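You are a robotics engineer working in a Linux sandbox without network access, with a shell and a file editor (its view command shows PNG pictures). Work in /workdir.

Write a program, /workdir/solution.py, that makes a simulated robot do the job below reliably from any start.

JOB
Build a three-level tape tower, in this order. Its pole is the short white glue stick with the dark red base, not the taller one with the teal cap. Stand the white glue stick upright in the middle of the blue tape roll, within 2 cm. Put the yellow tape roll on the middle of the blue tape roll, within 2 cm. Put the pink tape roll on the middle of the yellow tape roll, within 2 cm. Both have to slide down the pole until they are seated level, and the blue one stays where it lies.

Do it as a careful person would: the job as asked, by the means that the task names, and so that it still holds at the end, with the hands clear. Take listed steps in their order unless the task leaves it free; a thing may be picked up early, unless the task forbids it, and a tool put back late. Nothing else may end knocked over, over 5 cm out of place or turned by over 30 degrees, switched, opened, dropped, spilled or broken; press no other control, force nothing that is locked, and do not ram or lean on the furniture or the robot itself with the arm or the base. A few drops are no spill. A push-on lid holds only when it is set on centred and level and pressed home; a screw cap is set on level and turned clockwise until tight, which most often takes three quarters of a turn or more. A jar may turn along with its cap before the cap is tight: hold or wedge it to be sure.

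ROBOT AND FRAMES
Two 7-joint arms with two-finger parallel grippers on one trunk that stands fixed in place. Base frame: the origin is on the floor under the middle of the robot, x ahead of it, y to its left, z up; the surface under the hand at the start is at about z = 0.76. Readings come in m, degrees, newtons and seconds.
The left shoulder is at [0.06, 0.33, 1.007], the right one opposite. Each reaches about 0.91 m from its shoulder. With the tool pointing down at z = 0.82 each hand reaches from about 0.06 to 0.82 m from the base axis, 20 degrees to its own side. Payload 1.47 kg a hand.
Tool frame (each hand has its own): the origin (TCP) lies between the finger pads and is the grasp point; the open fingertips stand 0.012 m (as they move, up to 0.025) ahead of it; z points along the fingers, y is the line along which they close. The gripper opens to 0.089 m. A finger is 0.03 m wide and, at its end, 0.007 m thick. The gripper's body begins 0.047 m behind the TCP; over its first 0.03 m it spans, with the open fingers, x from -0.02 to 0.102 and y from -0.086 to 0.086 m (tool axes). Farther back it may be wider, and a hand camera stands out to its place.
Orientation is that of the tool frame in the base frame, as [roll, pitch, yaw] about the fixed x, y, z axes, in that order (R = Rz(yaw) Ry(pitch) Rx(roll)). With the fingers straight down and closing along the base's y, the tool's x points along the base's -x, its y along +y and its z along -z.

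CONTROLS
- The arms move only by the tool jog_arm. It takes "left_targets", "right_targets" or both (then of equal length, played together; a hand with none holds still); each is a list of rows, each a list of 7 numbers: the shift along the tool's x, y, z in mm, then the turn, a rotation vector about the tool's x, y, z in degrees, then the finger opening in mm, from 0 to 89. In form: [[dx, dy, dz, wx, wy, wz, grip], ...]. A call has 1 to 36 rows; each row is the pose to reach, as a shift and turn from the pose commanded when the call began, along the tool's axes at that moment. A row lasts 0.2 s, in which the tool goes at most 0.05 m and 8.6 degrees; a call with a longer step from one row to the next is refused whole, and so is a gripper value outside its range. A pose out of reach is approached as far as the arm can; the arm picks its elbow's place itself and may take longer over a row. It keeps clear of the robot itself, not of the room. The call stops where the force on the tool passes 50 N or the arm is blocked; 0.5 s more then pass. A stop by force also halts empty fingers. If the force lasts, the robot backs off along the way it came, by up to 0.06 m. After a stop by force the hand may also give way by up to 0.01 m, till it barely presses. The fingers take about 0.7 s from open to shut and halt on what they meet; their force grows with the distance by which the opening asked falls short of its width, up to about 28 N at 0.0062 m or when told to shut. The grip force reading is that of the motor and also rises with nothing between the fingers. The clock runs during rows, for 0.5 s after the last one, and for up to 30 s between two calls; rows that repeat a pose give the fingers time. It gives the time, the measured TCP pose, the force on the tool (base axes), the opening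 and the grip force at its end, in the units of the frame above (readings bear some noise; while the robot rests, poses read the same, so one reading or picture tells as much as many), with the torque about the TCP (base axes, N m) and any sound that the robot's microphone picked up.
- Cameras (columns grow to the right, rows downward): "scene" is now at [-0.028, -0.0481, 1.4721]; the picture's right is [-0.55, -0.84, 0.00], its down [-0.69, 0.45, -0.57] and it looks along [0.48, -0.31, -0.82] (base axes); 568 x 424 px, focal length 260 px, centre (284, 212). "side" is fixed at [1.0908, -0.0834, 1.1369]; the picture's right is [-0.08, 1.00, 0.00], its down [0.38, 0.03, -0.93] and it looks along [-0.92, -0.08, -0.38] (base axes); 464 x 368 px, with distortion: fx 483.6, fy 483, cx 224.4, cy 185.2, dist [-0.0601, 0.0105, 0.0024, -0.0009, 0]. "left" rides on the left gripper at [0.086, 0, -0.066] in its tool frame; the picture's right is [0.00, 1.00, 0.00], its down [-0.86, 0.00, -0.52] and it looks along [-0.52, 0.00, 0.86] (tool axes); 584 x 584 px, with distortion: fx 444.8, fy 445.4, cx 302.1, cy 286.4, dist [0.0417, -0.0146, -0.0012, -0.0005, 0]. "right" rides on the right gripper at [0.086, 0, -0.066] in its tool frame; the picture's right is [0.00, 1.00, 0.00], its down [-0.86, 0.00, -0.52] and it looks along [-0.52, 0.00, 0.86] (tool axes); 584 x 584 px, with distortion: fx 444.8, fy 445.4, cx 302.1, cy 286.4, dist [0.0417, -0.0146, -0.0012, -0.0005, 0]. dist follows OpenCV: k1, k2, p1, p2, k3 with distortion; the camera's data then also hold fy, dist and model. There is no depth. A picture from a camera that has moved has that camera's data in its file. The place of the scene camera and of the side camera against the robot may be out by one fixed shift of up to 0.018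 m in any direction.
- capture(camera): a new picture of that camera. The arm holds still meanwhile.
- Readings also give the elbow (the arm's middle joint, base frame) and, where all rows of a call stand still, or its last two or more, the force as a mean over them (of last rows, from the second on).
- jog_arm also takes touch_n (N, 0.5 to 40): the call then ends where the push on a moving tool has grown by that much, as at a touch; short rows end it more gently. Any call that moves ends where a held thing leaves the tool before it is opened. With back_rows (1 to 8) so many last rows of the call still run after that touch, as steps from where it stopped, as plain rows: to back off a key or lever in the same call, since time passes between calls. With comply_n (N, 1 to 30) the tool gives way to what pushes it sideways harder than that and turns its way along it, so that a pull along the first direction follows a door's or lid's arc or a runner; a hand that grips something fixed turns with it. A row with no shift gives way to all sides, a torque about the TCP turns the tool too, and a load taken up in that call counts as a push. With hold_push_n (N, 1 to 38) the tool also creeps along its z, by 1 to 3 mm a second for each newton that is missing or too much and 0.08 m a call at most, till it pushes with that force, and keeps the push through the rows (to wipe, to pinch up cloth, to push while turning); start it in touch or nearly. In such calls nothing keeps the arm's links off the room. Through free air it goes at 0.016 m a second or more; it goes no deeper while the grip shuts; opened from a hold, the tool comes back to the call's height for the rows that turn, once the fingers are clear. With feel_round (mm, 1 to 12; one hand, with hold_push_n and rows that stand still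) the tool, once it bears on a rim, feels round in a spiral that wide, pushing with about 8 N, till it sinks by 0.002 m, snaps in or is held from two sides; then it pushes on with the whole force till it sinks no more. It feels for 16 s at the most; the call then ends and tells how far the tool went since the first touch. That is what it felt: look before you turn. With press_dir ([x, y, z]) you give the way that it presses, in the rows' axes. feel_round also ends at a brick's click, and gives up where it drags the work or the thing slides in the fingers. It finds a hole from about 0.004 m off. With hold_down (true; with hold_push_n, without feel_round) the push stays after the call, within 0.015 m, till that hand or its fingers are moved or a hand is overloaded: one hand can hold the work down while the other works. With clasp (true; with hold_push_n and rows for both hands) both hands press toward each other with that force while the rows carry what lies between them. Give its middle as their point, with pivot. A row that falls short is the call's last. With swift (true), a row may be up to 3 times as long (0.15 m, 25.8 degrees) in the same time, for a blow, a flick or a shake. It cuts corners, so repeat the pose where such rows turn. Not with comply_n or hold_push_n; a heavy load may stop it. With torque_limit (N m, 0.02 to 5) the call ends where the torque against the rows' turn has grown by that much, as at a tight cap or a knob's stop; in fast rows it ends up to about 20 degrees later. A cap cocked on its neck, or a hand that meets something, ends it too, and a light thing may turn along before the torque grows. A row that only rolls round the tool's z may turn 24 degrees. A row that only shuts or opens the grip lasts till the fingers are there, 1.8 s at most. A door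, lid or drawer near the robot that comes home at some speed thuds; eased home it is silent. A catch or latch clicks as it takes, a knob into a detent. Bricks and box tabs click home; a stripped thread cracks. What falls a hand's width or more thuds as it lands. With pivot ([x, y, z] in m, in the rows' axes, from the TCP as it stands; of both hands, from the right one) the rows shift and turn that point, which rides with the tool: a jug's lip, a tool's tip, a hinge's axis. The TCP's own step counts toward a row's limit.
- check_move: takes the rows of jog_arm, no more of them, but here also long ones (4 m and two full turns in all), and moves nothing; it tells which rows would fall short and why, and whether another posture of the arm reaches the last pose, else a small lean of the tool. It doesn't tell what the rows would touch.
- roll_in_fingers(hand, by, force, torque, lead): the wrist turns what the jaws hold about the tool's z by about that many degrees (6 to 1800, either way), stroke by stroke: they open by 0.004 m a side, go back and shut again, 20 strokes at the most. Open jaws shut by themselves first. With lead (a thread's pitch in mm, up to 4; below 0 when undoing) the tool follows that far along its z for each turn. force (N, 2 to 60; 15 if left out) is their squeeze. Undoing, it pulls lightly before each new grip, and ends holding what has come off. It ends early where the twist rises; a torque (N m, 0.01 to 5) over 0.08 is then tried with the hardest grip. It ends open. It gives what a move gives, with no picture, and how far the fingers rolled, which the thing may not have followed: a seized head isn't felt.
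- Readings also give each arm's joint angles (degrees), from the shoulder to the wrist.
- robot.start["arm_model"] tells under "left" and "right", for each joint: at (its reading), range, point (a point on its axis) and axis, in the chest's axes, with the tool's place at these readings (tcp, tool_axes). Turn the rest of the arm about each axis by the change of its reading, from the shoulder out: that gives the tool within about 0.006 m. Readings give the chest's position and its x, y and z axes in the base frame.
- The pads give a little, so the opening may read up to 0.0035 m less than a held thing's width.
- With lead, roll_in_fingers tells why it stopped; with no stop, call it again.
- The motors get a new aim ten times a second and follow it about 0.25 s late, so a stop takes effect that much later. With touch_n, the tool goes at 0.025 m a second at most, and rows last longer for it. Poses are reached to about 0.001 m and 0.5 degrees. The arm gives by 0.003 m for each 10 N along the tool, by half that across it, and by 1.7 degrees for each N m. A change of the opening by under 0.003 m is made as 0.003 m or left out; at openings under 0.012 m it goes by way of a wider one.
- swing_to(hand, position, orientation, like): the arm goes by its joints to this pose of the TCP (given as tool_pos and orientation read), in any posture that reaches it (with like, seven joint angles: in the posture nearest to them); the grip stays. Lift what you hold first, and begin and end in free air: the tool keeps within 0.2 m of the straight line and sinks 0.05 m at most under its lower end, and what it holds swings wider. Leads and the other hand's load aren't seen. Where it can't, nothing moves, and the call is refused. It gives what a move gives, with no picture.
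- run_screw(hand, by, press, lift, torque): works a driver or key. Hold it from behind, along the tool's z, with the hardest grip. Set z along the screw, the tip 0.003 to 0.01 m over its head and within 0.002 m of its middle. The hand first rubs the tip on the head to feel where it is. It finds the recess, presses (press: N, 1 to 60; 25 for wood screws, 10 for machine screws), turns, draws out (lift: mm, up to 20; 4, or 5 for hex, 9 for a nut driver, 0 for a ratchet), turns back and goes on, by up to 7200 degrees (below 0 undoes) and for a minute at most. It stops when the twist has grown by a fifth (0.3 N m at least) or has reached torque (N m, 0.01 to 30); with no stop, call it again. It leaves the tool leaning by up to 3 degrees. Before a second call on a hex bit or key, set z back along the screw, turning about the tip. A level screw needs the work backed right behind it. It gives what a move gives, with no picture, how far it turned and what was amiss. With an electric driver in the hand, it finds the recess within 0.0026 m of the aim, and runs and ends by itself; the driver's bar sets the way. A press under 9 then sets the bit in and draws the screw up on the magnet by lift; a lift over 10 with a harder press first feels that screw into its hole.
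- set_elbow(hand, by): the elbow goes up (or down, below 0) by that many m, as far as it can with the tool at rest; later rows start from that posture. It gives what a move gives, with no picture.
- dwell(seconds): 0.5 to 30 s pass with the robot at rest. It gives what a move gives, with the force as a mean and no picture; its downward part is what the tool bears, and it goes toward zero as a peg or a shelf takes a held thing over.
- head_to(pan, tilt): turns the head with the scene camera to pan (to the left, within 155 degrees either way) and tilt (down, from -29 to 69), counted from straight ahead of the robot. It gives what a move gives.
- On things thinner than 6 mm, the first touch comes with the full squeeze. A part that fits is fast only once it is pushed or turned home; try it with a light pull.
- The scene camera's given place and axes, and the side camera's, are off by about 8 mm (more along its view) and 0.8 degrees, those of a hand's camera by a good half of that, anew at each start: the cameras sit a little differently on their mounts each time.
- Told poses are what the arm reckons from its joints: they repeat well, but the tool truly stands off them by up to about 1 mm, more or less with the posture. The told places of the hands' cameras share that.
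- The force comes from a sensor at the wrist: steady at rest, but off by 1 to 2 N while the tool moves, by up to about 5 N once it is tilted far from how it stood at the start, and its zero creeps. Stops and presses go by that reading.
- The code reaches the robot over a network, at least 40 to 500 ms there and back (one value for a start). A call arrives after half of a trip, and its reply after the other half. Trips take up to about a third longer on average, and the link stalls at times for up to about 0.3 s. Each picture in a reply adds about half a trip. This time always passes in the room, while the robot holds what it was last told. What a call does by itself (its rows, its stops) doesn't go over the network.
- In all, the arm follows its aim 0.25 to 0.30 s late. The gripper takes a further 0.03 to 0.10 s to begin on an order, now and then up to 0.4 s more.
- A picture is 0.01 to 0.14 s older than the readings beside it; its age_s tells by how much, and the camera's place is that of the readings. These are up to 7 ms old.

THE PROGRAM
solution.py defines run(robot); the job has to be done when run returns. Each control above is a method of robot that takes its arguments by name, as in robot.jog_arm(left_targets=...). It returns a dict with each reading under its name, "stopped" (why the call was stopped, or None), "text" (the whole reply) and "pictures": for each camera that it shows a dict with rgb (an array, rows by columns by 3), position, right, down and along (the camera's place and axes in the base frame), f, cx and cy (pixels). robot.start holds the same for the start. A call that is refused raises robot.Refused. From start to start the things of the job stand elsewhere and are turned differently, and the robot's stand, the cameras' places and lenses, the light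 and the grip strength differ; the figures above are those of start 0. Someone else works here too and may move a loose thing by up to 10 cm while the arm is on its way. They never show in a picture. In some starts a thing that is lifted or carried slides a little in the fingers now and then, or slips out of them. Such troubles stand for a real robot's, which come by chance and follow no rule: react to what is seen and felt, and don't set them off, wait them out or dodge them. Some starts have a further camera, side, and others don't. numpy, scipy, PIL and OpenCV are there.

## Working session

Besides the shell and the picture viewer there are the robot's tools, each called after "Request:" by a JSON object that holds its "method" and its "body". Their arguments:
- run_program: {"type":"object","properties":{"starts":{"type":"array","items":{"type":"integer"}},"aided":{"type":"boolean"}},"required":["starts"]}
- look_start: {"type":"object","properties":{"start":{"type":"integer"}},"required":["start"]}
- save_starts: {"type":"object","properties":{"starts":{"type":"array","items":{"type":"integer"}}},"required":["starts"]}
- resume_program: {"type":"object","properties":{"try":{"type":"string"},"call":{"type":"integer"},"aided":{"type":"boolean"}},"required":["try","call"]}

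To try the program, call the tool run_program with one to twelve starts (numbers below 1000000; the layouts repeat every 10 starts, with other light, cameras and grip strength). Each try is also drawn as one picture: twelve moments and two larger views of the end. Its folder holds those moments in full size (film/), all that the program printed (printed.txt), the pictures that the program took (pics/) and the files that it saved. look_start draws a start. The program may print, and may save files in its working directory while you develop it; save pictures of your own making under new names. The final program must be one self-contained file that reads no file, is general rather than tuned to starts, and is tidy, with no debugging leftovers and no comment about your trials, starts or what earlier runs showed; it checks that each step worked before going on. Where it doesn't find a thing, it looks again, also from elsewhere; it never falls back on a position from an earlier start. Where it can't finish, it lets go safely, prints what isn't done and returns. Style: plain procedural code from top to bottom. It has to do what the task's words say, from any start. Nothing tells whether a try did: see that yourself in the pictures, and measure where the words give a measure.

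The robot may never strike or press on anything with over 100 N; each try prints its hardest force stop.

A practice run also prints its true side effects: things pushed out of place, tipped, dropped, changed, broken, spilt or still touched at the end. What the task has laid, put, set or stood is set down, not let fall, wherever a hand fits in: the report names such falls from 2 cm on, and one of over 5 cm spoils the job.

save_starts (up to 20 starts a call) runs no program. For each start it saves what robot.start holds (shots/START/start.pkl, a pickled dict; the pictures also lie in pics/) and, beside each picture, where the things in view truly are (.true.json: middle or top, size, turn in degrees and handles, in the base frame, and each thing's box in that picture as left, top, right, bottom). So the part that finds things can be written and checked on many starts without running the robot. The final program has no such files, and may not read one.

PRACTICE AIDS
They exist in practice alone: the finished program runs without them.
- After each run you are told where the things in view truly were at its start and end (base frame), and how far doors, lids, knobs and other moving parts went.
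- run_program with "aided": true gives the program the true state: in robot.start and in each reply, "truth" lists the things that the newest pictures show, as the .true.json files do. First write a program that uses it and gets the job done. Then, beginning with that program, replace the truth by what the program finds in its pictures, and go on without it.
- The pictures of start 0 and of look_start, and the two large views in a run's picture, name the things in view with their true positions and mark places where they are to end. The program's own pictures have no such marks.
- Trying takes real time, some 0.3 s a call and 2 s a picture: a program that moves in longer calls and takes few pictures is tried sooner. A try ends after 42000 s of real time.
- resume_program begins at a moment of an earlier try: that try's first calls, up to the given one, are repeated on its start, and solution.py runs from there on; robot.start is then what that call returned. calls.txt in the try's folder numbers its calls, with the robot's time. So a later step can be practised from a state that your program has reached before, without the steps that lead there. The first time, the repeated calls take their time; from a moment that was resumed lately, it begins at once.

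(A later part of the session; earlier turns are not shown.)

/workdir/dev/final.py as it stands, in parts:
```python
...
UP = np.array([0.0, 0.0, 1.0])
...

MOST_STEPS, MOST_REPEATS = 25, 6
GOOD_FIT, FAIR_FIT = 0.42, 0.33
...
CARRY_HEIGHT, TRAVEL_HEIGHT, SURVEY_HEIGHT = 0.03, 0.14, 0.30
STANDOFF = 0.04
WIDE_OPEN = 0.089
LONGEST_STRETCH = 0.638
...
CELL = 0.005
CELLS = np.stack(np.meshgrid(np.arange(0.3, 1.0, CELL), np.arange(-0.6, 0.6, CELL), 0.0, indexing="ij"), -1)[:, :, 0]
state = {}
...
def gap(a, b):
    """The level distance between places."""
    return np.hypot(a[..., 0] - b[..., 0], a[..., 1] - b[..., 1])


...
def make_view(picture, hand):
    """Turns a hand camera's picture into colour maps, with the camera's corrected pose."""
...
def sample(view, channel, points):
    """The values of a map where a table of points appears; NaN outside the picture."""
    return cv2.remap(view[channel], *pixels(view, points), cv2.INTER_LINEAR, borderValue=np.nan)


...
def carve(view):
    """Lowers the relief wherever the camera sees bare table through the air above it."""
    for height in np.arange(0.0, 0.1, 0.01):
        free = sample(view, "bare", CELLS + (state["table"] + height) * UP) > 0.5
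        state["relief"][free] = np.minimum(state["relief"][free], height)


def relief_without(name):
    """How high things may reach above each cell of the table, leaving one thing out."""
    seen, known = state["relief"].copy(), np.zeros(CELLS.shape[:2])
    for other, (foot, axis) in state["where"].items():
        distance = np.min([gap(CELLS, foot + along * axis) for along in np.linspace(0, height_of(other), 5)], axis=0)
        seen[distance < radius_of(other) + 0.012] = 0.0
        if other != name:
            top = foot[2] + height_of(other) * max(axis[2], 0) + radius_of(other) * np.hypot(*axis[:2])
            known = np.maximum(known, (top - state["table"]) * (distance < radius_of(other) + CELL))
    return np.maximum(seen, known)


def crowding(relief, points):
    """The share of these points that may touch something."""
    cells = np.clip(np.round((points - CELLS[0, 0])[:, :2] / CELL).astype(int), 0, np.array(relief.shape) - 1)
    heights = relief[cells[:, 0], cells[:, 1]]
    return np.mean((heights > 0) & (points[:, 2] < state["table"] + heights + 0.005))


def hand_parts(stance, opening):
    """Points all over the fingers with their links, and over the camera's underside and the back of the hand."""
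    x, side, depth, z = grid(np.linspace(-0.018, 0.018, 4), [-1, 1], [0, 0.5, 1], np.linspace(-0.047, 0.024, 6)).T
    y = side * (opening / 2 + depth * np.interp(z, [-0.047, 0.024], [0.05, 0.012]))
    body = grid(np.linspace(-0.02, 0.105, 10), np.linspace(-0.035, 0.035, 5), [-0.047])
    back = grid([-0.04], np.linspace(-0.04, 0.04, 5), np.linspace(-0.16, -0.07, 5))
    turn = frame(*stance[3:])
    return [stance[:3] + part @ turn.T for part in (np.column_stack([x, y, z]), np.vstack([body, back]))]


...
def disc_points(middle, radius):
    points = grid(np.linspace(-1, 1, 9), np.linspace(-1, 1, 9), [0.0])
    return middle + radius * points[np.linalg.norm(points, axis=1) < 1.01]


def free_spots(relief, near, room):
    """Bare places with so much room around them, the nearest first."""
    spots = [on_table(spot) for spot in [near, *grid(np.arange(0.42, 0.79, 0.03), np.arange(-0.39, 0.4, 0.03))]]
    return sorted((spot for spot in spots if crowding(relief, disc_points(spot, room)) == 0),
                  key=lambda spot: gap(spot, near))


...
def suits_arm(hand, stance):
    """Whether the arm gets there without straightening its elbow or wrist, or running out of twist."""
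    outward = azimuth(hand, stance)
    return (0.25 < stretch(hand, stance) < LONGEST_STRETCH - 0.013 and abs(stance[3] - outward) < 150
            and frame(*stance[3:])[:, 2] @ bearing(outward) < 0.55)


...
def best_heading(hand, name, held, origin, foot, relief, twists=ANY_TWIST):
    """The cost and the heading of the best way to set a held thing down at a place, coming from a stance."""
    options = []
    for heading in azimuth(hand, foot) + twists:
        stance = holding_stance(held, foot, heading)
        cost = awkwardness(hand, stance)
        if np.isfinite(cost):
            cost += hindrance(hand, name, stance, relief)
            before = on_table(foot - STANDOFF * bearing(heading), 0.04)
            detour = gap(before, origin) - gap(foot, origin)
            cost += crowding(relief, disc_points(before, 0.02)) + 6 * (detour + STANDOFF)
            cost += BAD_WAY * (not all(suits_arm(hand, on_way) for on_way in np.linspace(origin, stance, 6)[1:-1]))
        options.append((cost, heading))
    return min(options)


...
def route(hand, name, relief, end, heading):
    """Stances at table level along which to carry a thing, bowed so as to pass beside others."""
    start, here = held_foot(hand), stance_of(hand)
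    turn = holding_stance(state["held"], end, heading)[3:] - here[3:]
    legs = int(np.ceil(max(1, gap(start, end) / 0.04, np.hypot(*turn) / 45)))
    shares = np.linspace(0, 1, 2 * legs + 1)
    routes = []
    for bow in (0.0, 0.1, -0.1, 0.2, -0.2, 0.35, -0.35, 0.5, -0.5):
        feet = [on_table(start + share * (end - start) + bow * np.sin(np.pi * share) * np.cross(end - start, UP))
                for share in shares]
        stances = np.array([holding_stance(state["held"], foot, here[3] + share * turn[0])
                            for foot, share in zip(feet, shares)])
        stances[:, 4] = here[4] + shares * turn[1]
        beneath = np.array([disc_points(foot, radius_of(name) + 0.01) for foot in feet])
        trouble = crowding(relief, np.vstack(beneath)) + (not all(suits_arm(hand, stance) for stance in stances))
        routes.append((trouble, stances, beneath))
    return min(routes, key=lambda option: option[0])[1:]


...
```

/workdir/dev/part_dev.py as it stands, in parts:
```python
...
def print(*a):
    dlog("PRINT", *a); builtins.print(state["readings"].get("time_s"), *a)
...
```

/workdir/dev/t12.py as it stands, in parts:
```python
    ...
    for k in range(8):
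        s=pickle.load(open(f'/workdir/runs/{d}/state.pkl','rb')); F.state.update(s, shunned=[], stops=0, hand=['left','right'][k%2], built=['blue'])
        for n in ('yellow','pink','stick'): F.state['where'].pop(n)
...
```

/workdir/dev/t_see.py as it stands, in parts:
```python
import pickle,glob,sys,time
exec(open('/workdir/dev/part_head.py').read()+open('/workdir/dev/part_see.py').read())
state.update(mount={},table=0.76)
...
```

View /workdir/view/rel.png

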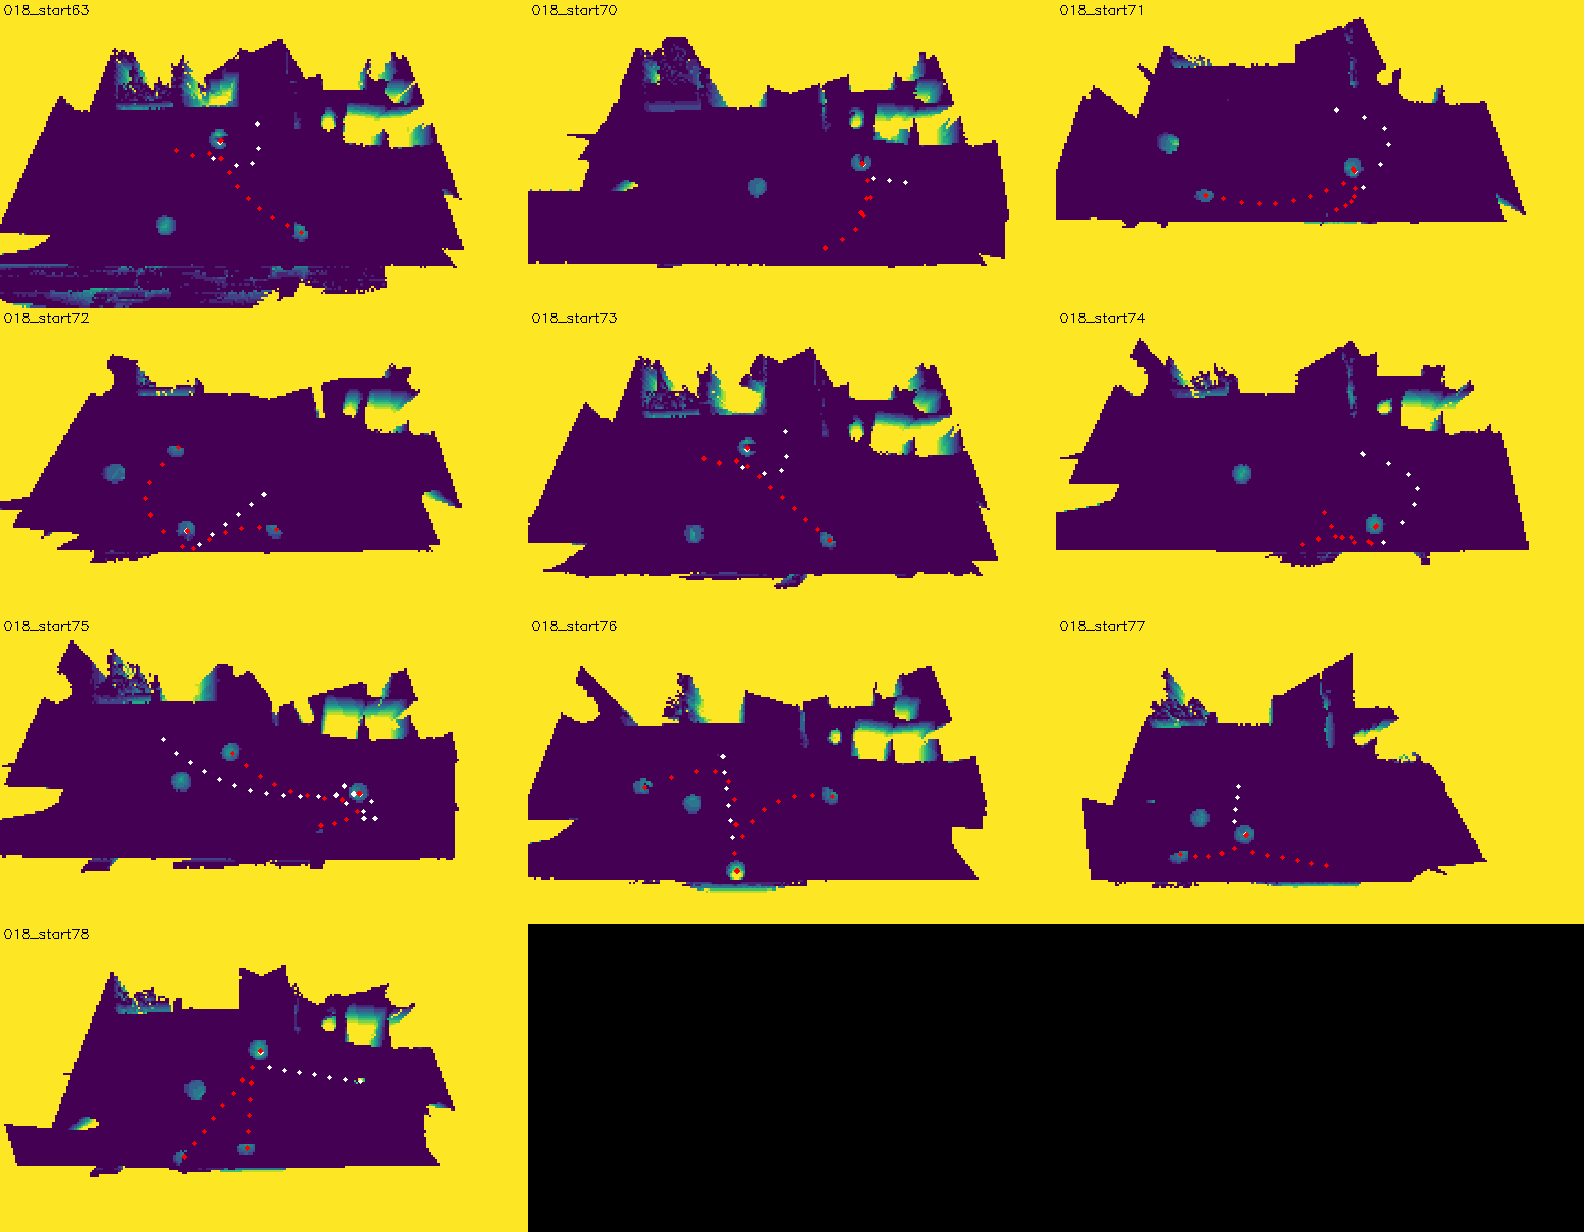

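```bash
cd /workdir/dev && cat ed.py && cat > /tmp/e1.py <<'E'
import re
def sub(path, old, new):
    s=open(path).read(); assert s.count(old)==1,(path,old,s.count(old)); open(path,'w').write(s.replace(old,new))
P='/workdir/dev/part_plan.py'
sub(P,'''    """Lowers the relief wherever the camera sees bare table through the air above it."""
    for height in np.arange(0.0, 0.1, 0.01):
        free = sample(view, "bare", CELLS + (state["table"] + height) * UP) > 0.5
        state["relief"][free] = np.minimum(state["relief"][free], height)
''','''    """Lowers the relief wherever the camera sees bare table through the air above it.

    The table's front edge is where the share of bare cells leaps up.
    """
    for height in np.arange(0.0, 0.1, 0.01):
        free = sample(view, "bare", CELLS + (state["table"] + height) * UP) > 0.5
        state["relief"][free] = np.minimum(state["relief"][free], height)
    bare = np.mean(state["relief"] == 0, axis=1)
    state["edge"] = CELLS[2 + np.argmax(bare[2:] - bare[:-2]), 0, 0]
''')
sub(P,'''    seen, known = state["relief"].copy(), np.zeros(CELLS.shape[:2])
''','''    seen, known = state["relief"] * (CELLS[..., 0] > state["edge"] + CELL), np.zeros(CELLS.shape[:2])
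''')
sub(P,'''def hand_parts(stance, opening):''','''def exposure(places):
    """How near to the table's front edge these places are: 0 at a safe distance, 1 at the edge."""
    return np.mean(np.maximum(0.0, 1 - (np.array(places)[:, 0] - state["edge"]) / EDGE_MARGIN) ** 2)


def hand_parts(stance, opening):''')
sub(P,'''    return sorted((spot for spot in spots if crowding(relief, disc_points(spot, room)) == 0),
                  key=lambda spot: gap(spot, near))
''','''    spots = [spot for spot in spots if spot[0] > state["edge"] + room]
    return sorted((spot for spot in spots if crowding(relief, disc_points(spot, room)) == 0),
                  key=lambda spot: gap(spot, near))
''')
sub(P,'''            cost += crowding(relief, disc_points(before, 0.02)) + 6 * (detour + STANDOFF)
''','''            cost += crowding(relief, disc_points(before, 0.02)) + 2 * exposure([before]) + 6 * (detour + STANDOFF)
''')
sub(P,'''    """Stances at table level along which to carry a thing, bowed so as to pass beside others."""''',
      '''    """Stances at table level along which to carry a thing, bowed away from other things and from the edge."""''')
sub(P,'''        trouble = crowding(relief, np.vstack(beneath)) + (not all(suits_arm(hand, stance) for stance in stances))
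''','''        trouble = crowding(relief, np.vstack(beneath)) + exposure(feet) / 2 + bow ** 2 / 50
        trouble += not all(suits_arm(hand, stance) for stance in stances)
''')
H='/workdir/dev/part_head.py'
sub(H,'MOST_STEPS, MOST_REPEATS = 25, 6','MOST_STEPS, MOST_REPEATS = 40, 10')
sub(H,'STANDOFF = 0.04\n','STANDOFF, EDGE_MARGIN = 0.04, 0.06\n')
E
python3 /tmp/e1.py && ./build.sh part_dev.py && cd /workdir && cat > /tmp/edge.py <<'E'
import pickle,glob,numpy as np,sys,collections
sys.path.insert(0,'/workdir/dev')
import final as F
true={0:.40,1:.50,2:.45,3:.40,4:.45,5:.45,6:.40,7:.40,8:.45,9:.50}
errs=[]
for d in sorted(glob.glob('runs/01[2-9]*')):
    try: L=pickle.load(open(d+'/log.pkl','rb')); s=pickle.load(open(d+'/state.pkl','rb'))
    except Exception as e: continue
    if not s.get('mount'): continue
    n=int(d.split('start')[1])
    F.state.update(s); F.state['relief']=np.full(F.CELLS.shape[:2],0.1)
    es=[]
    for k,e in enumerate(L):
        F.state['readings']={e['hand']+'_opening':e['opening']}
        F.state['load']=e['load']
        try: v=F.make_view(e['pic'],e['hand'])
        except Exception as x: print('err',x); break
        F.carve(v)
        if k>=9: es.append(F.state['edge'])
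    es=np.array(es)-true[n%10]
    if len(es): print(d[5:],len(L),'edge error mm: first',round(es[0]*1000),'min',round(es.min()*1000),'max',round(es.max()*1000),flush=True)
E
timeout 560 python3 /tmp/edge.py
```

```text
def sub(path,old,new):
    s=open(path).read(); assert old in s,(path,old[:60]); open(path,'w').write(s.replace(old,new,1))
def between(path,a,b,new):
    s=open(path).read(); i=s.index(a); j=s.index(b,i) if b else len(s); open(path,'w').write(s[:i]+new+s[j:])
1106 final.py
012_start44 49 edge error mm: first 0 min 0 max 0
012_start47 36 edge error mm: first 0 min 0 max 0
012_start48 98 edge error mm: first 0 min 0 max 0
012_start49 49 edge error mm: first 0 min 0 max 0
013_start50 53 edge error mm: first 0 min 0 max 0
013_start51 93 edge error mm: first 0 min 0 max 0
013_start53 32 edge error mm: first 0 min 0 max 0
013_start56 107 edge error mm: first 0 min 0 max 0
014_start51 29 edge error mm: first 0 min 0 max 0
015_start60 35 edge error mm: first 0 min 0 max 0
015_start61 45 edge error mm: first 0 min 0 max 0
015_start63 114 edge error mm: first -65 min -65 max 0
015_start69 45 edge error mm: first 0 min 0 max 0
017_start60 35 edge error mm: first 0 min 0 max 0
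017_start62 41 edge error mm: first 0 min 0 max 0
017_start63 130 edge error mm: first 0 min -65 max 0
017_start69 39 edge error mm: first 0 min 0 max 0
018_start63 29 edge error mm: first 0 min 0 max 0
018_start70 29 edge error mm: first 0 min 0 max 0
018_start71 29 edge error mm: first 0 min 0 max 0
018_start72 29 edge error mm: first 0 min 0 max 0
018_start73 29 edge error mm: first 0 min 0 max 0
018_start74 31 edge error mm: first 0 min 0 max 0
018_start75 44 edge error mm: first 0 min 0 max 0
018_start76 29 edge error mm: first 5 min 0 max 5
018_start77 30 edge error mm: first 0 min 0 max 0
018_start78 29 edge error mm: first 0 min 0 max 0
018_start79 36 edge error mm: first 0 min 0 max 0
019_start80 32 edge error mm: first 0 min 0 max 0
019_start84 37 edge error mm: first 0 min 0 max 0
019_start87 45 edge error mm: first 0 min 0 max 0
019_start88 32 edge error mm: first 0 min 0 max 0
```

```bash
cd /workdir && cat > /tmp/edge2.py <<'E'
import pickle,glob,numpy as np,sys,cv2
sys.path.insert(0,'/workdir/dev')
import final as F
ims=[]
for d in ['runs/015_start63','runs/017_start63','runs/018_start63']:
    L=pickle.load(open(d+'/log.pkl','rb')); s=pickle.load(open(d+'/state.pkl','rb'))
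    F.state.update(s); F.state['relief']=np.full(F.CELLS.shape[:2],0.1)
    out={1:[],9:[],21:[],41:[]}
    for k,e in enumerate(L):
        F.state['readings']={e['hand']+'_opening':e['opening']}; F.state['load']=e['load']
        F.carve(F.make_view(e['pic'],e['hand']))
        if k>=9:
            for w in out:
                b=cv2.erode(np.uint8(F.state['relief']==0),np.ones((1,w))).mean(axis=1)
                out[w].append(round(F.CELLS[2+np.argmax(b[2:]-b[:-2]),0,0],3))
        if k in (9,len(L)-1):
            ims.append(cv2.resize(cv2.applyColorMap((F.state['relief']/0.1*255).astype(np.uint8),cv2.COLORMAP_VIRIDIS),None,fx=2,fy=2,interpolation=0)[::-1,::-1])
            print(d,k,np.mean(F.state['relief']==0,axis=1)[:26].round(2))
    print(d,{w:sorted(set(v)) for w,v in out.items()})
cv2.imwrite('view/rel.png',np.vstack([np.hstack(ims[0::2]),np.hstack(ims[1::2])]))
E
python3 /tmp/edge2.py; grep -n -B3 -A25 '"bare"' dev/part_see.py | sed -n 1,70p
```

```text
runs/015_start63 9 [0.33 0.26 0.24 0.23 0.26 0.15 0.23 0.47 0.54 0.46 0.54 0.44 0.51 0.55
 0.48 0.45 0.5  0.52 0.56 0.73 0.86 0.85 0.85 0.85 0.83 0.8 ]
runs/015_start63 113 [0.58 0.62 0.63 0.55 0.62 0.56 0.62 0.74 0.64 0.8  0.8  0.74 0.82 0.86
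 0.84 0.88 0.89 0.82 0.74 0.8  0.92 0.92 0.92 0.92 0.91 0.88]
runs/015_start63 {1: [np.float64(0.335), np.float64(0.4)], 9: [np.float64(0.335), np.float64(0.4)], 21: [np.float64(0.4)], 41: [np.float64(0.4)]}
runs/017_start63 9 [0.31 0.25 0.26 0.25 0.25 0.19 0.28 0.43 0.5  0.52 0.55 0.49 0.46 0.5
 0.44 0.5  0.5  0.52 0.52 0.73 0.86 0.86 0.85 0.85 0.83 0.8 ]
runs/017_start63 129 [0.56 0.5  0.52 0.45 0.52 0.5  0.57 0.73 0.63 0.72 0.83 0.75 0.81 0.85
 0.82 0.87 0.9  0.81 0.72 0.8  0.92 0.92 0.92 0.92 0.9  0.88]
runs/017_start63 {1: [np.float64(0.335), np.float64(0.4)], 9: [np.float64(0.335), np.float64(0.4)], 21: [np.float64(0.4)], 41: [np.float64(0.4)]}
runs/018_start63 9 [0.33 0.35 0.25 0.25 0.28 0.22 0.2  0.41 0.52 0.67 0.64 0.66 0.58 0.62
 0.52 0.49 0.5  0.58 0.28 0.72 0.86 0.85 0.85 0.85 0.84 0.8 ]
runs/018_start63 28 [0.33 0.35 0.25 0.25 0.28 0.22 0.2  0.41 0.52 0.67 0.64 0.66 0.58 0.62
 0.52 0.49 0.5  0.6  0.31 0.72 0.86 0.85 0.85 0.85 0.84 0.8 ]
runs/018_start63 {1: [np.float64(0.4)], 9: [np.float64(0.4)], 21: [np.float64(0.4)], 41: [np.float64(0.4)]}
93-    edges = np.abs(cv2.GaussianBlur(view["light"], (0, 0), 1.2) - cv2.GaussianBlur(view["light"], (0, 0), 3))
94-    plain = ((view["colour"] < 0.1) & (view["light"] > -0.6) & (edges < 0.025)).astype(np.uint8)
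95-    _, labels = cv2.connectedComponents(cv2.erode(plain, np.ones((3, 3))))
96:    view["bare"] = (labels == 1 + np.bincount(labels.ravel(), minlength=2)[1:].argmax()).astype(np.float32)
97-    view["lens"] = np.array([[picture["f"], 0, picture["cx"]],
98-                             [0, picture.get("fy", picture["f"]), picture["cy"]], [0, 0, 1]])
99-    view["dist"] = np.array(picture.get("dist", np.zeros(5)), float)
100-    view["told"] = (np.array(picture["position"]),
101-                    np.array([picture["right"], picture["down"], picture["along"]]))
102-    view["eye"], view["axes"] = corrected(view["told"], state["mount"].get(hand, np.zeros(6)))
103-    return view
104-
105-
106-def corrected(told, mount):
107-    """A camera's place and axes, given its mount's shift and turn in the camera's own frame."""
108-    eye, axes = told
109-    return eye + mount[:3] @ axes, Rotation.from_rotvec(mount[3:]).as_matrix() @ axes
110-
111-
112-def pixels(view, points):
113-    local = ((points - view["eye"]) @ view["axes"].T).astype(np.float32)
114-    depth = np.maximum(local[..., 2], 1e-3)
115-    x, y = np.clip(local[..., 0] / depth, -1.2, 1.2), np.clip(local[..., 1] / depth, -1.2, 1.2)
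116-    k1, k2, p1, p2, k3 = view["dist"].tolist()
117-    (fx, _, cx), (_, fy, cy), _ = view["lens"].tolist()
118-    r2 = x * x + y * y
119-    gain = 1 + r2 * (k1 + r2 * (k2 + r2 * k3))
120-    return (cx + fx * (x * gain + 2 * p1 * x * y + p2 * (r2 + 2 * x * x)),
121-            cy + fy * (y * gain + p1 * (r2 + 2 * y * y) + 2 * p2 * x * y))
```

View /workdir/view/rel.png

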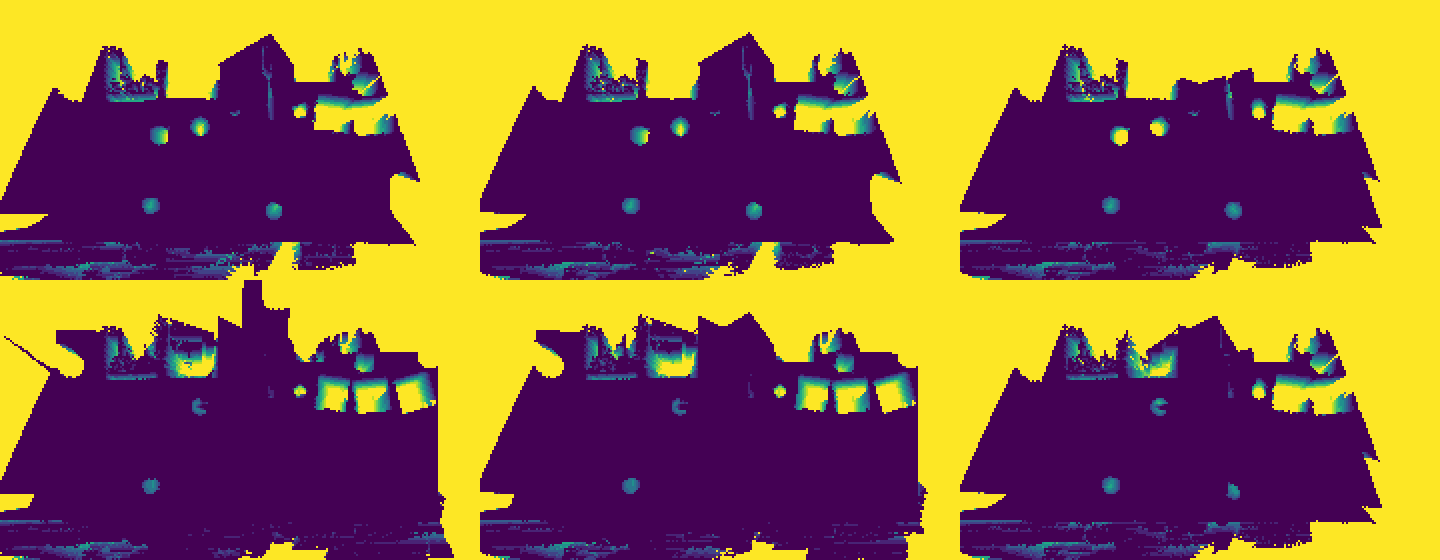

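```bash
cd /workdir/dev && python3 - <<'E'
from ed import sub
sub('part_plan.py','''    The table's front edge is where the share of bare cells leaps up.
''','''    The table's front edge is where the share of long, unbroken rows of bare cells leaps up.
''')
sub('part_plan.py','''    bare = np.mean(state["relief"] == 0, axis=1)
''','''    bare = cv2.erode((state["relief"] == 0).astype(np.uint8), np.ones((1, 21))).mean(axis=1)
''')
E
./build.sh part_dev.py && cd /workdir && sed -i "s#runs/01\[2-9\]\*#runs/0[01][0-9]*#" /tmp/edge.py && timeout 570 python3 /tmp/edge.py 2>&1 | awk '{k=$7" "$9" "$11; c[k]++; if ($9!=0||$11!=0) print} END{for(k in c) print "first/min/max",k,":",c[k]}'
```

```text
1106 final.py
013_start50 53 edge error mm: first 0 min 0 max 5
013_start56 107 edge error mm: first 5 min 0 max 5
015_start60 35 edge error mm: first 5 min 5 max 5
018_start71 29 edge error mm: first 0 min -5 max 0
018_start76 29 edge error mm: first 5 min 0 max 5
first/min/max 0 -5 0 : 1
first/min/max 5 5 5 : 1
first/min/max 5 0 5 : 2
first/min/max 0 0 0 : 48
first/min/max 0 0 5 : 1
```

```bash
cd /workdir/dev && sed -i "s/F.state.update(s, shunned/F.state.update(s, edge={0:.40,1:.50,2:.45,3:.40,4:.45,5:.45,6:.40,7:.40,8:.45,9:.50}[int(d[-1])], shunned/" t12.py && timeout 560 python3 t12.py 5 018_start70 018_start71 018_start72 018_start74 018_start76 018_start79 | cut -c1-230
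```

```text
018_start70 [0.54 0.24] ['l:up(-57,-30)>(62,60) c1.1', 'tower']
018_start71 [ 0.69 -0.09] ['r:lay(-30,10)>(-89,10) c0.4', 'r:up(92,60)>(78,-30) c0.8', 'tower']
018_start72 [ 0.54 -0.18] ['r:up(-63,-30)>(62,60) c1.1', 'tower']
018_start74 [ 0.66 -0.06] ['r:up(88,-30)>(-82,60) c1.2', 'tower']
018_start76 [0.66 0.21] ['l:lay(-13,10)>(-89,10) c0.4', 'l:up(92,60)>(78,-30) c0.8', 'tower']
018_start79 [ 0.66 -0.33] ['r:lay(-13,10)>(-91,10) c0.7', 'r:up(-92,60)>(-78,-30) c0.8', 'tower']
018_start79 [0.78 0.06] ['NOPLAN']
Counter({2: 28, 3: 19, 'bad': 1}) plan time max 1.2 mean 0.3
```

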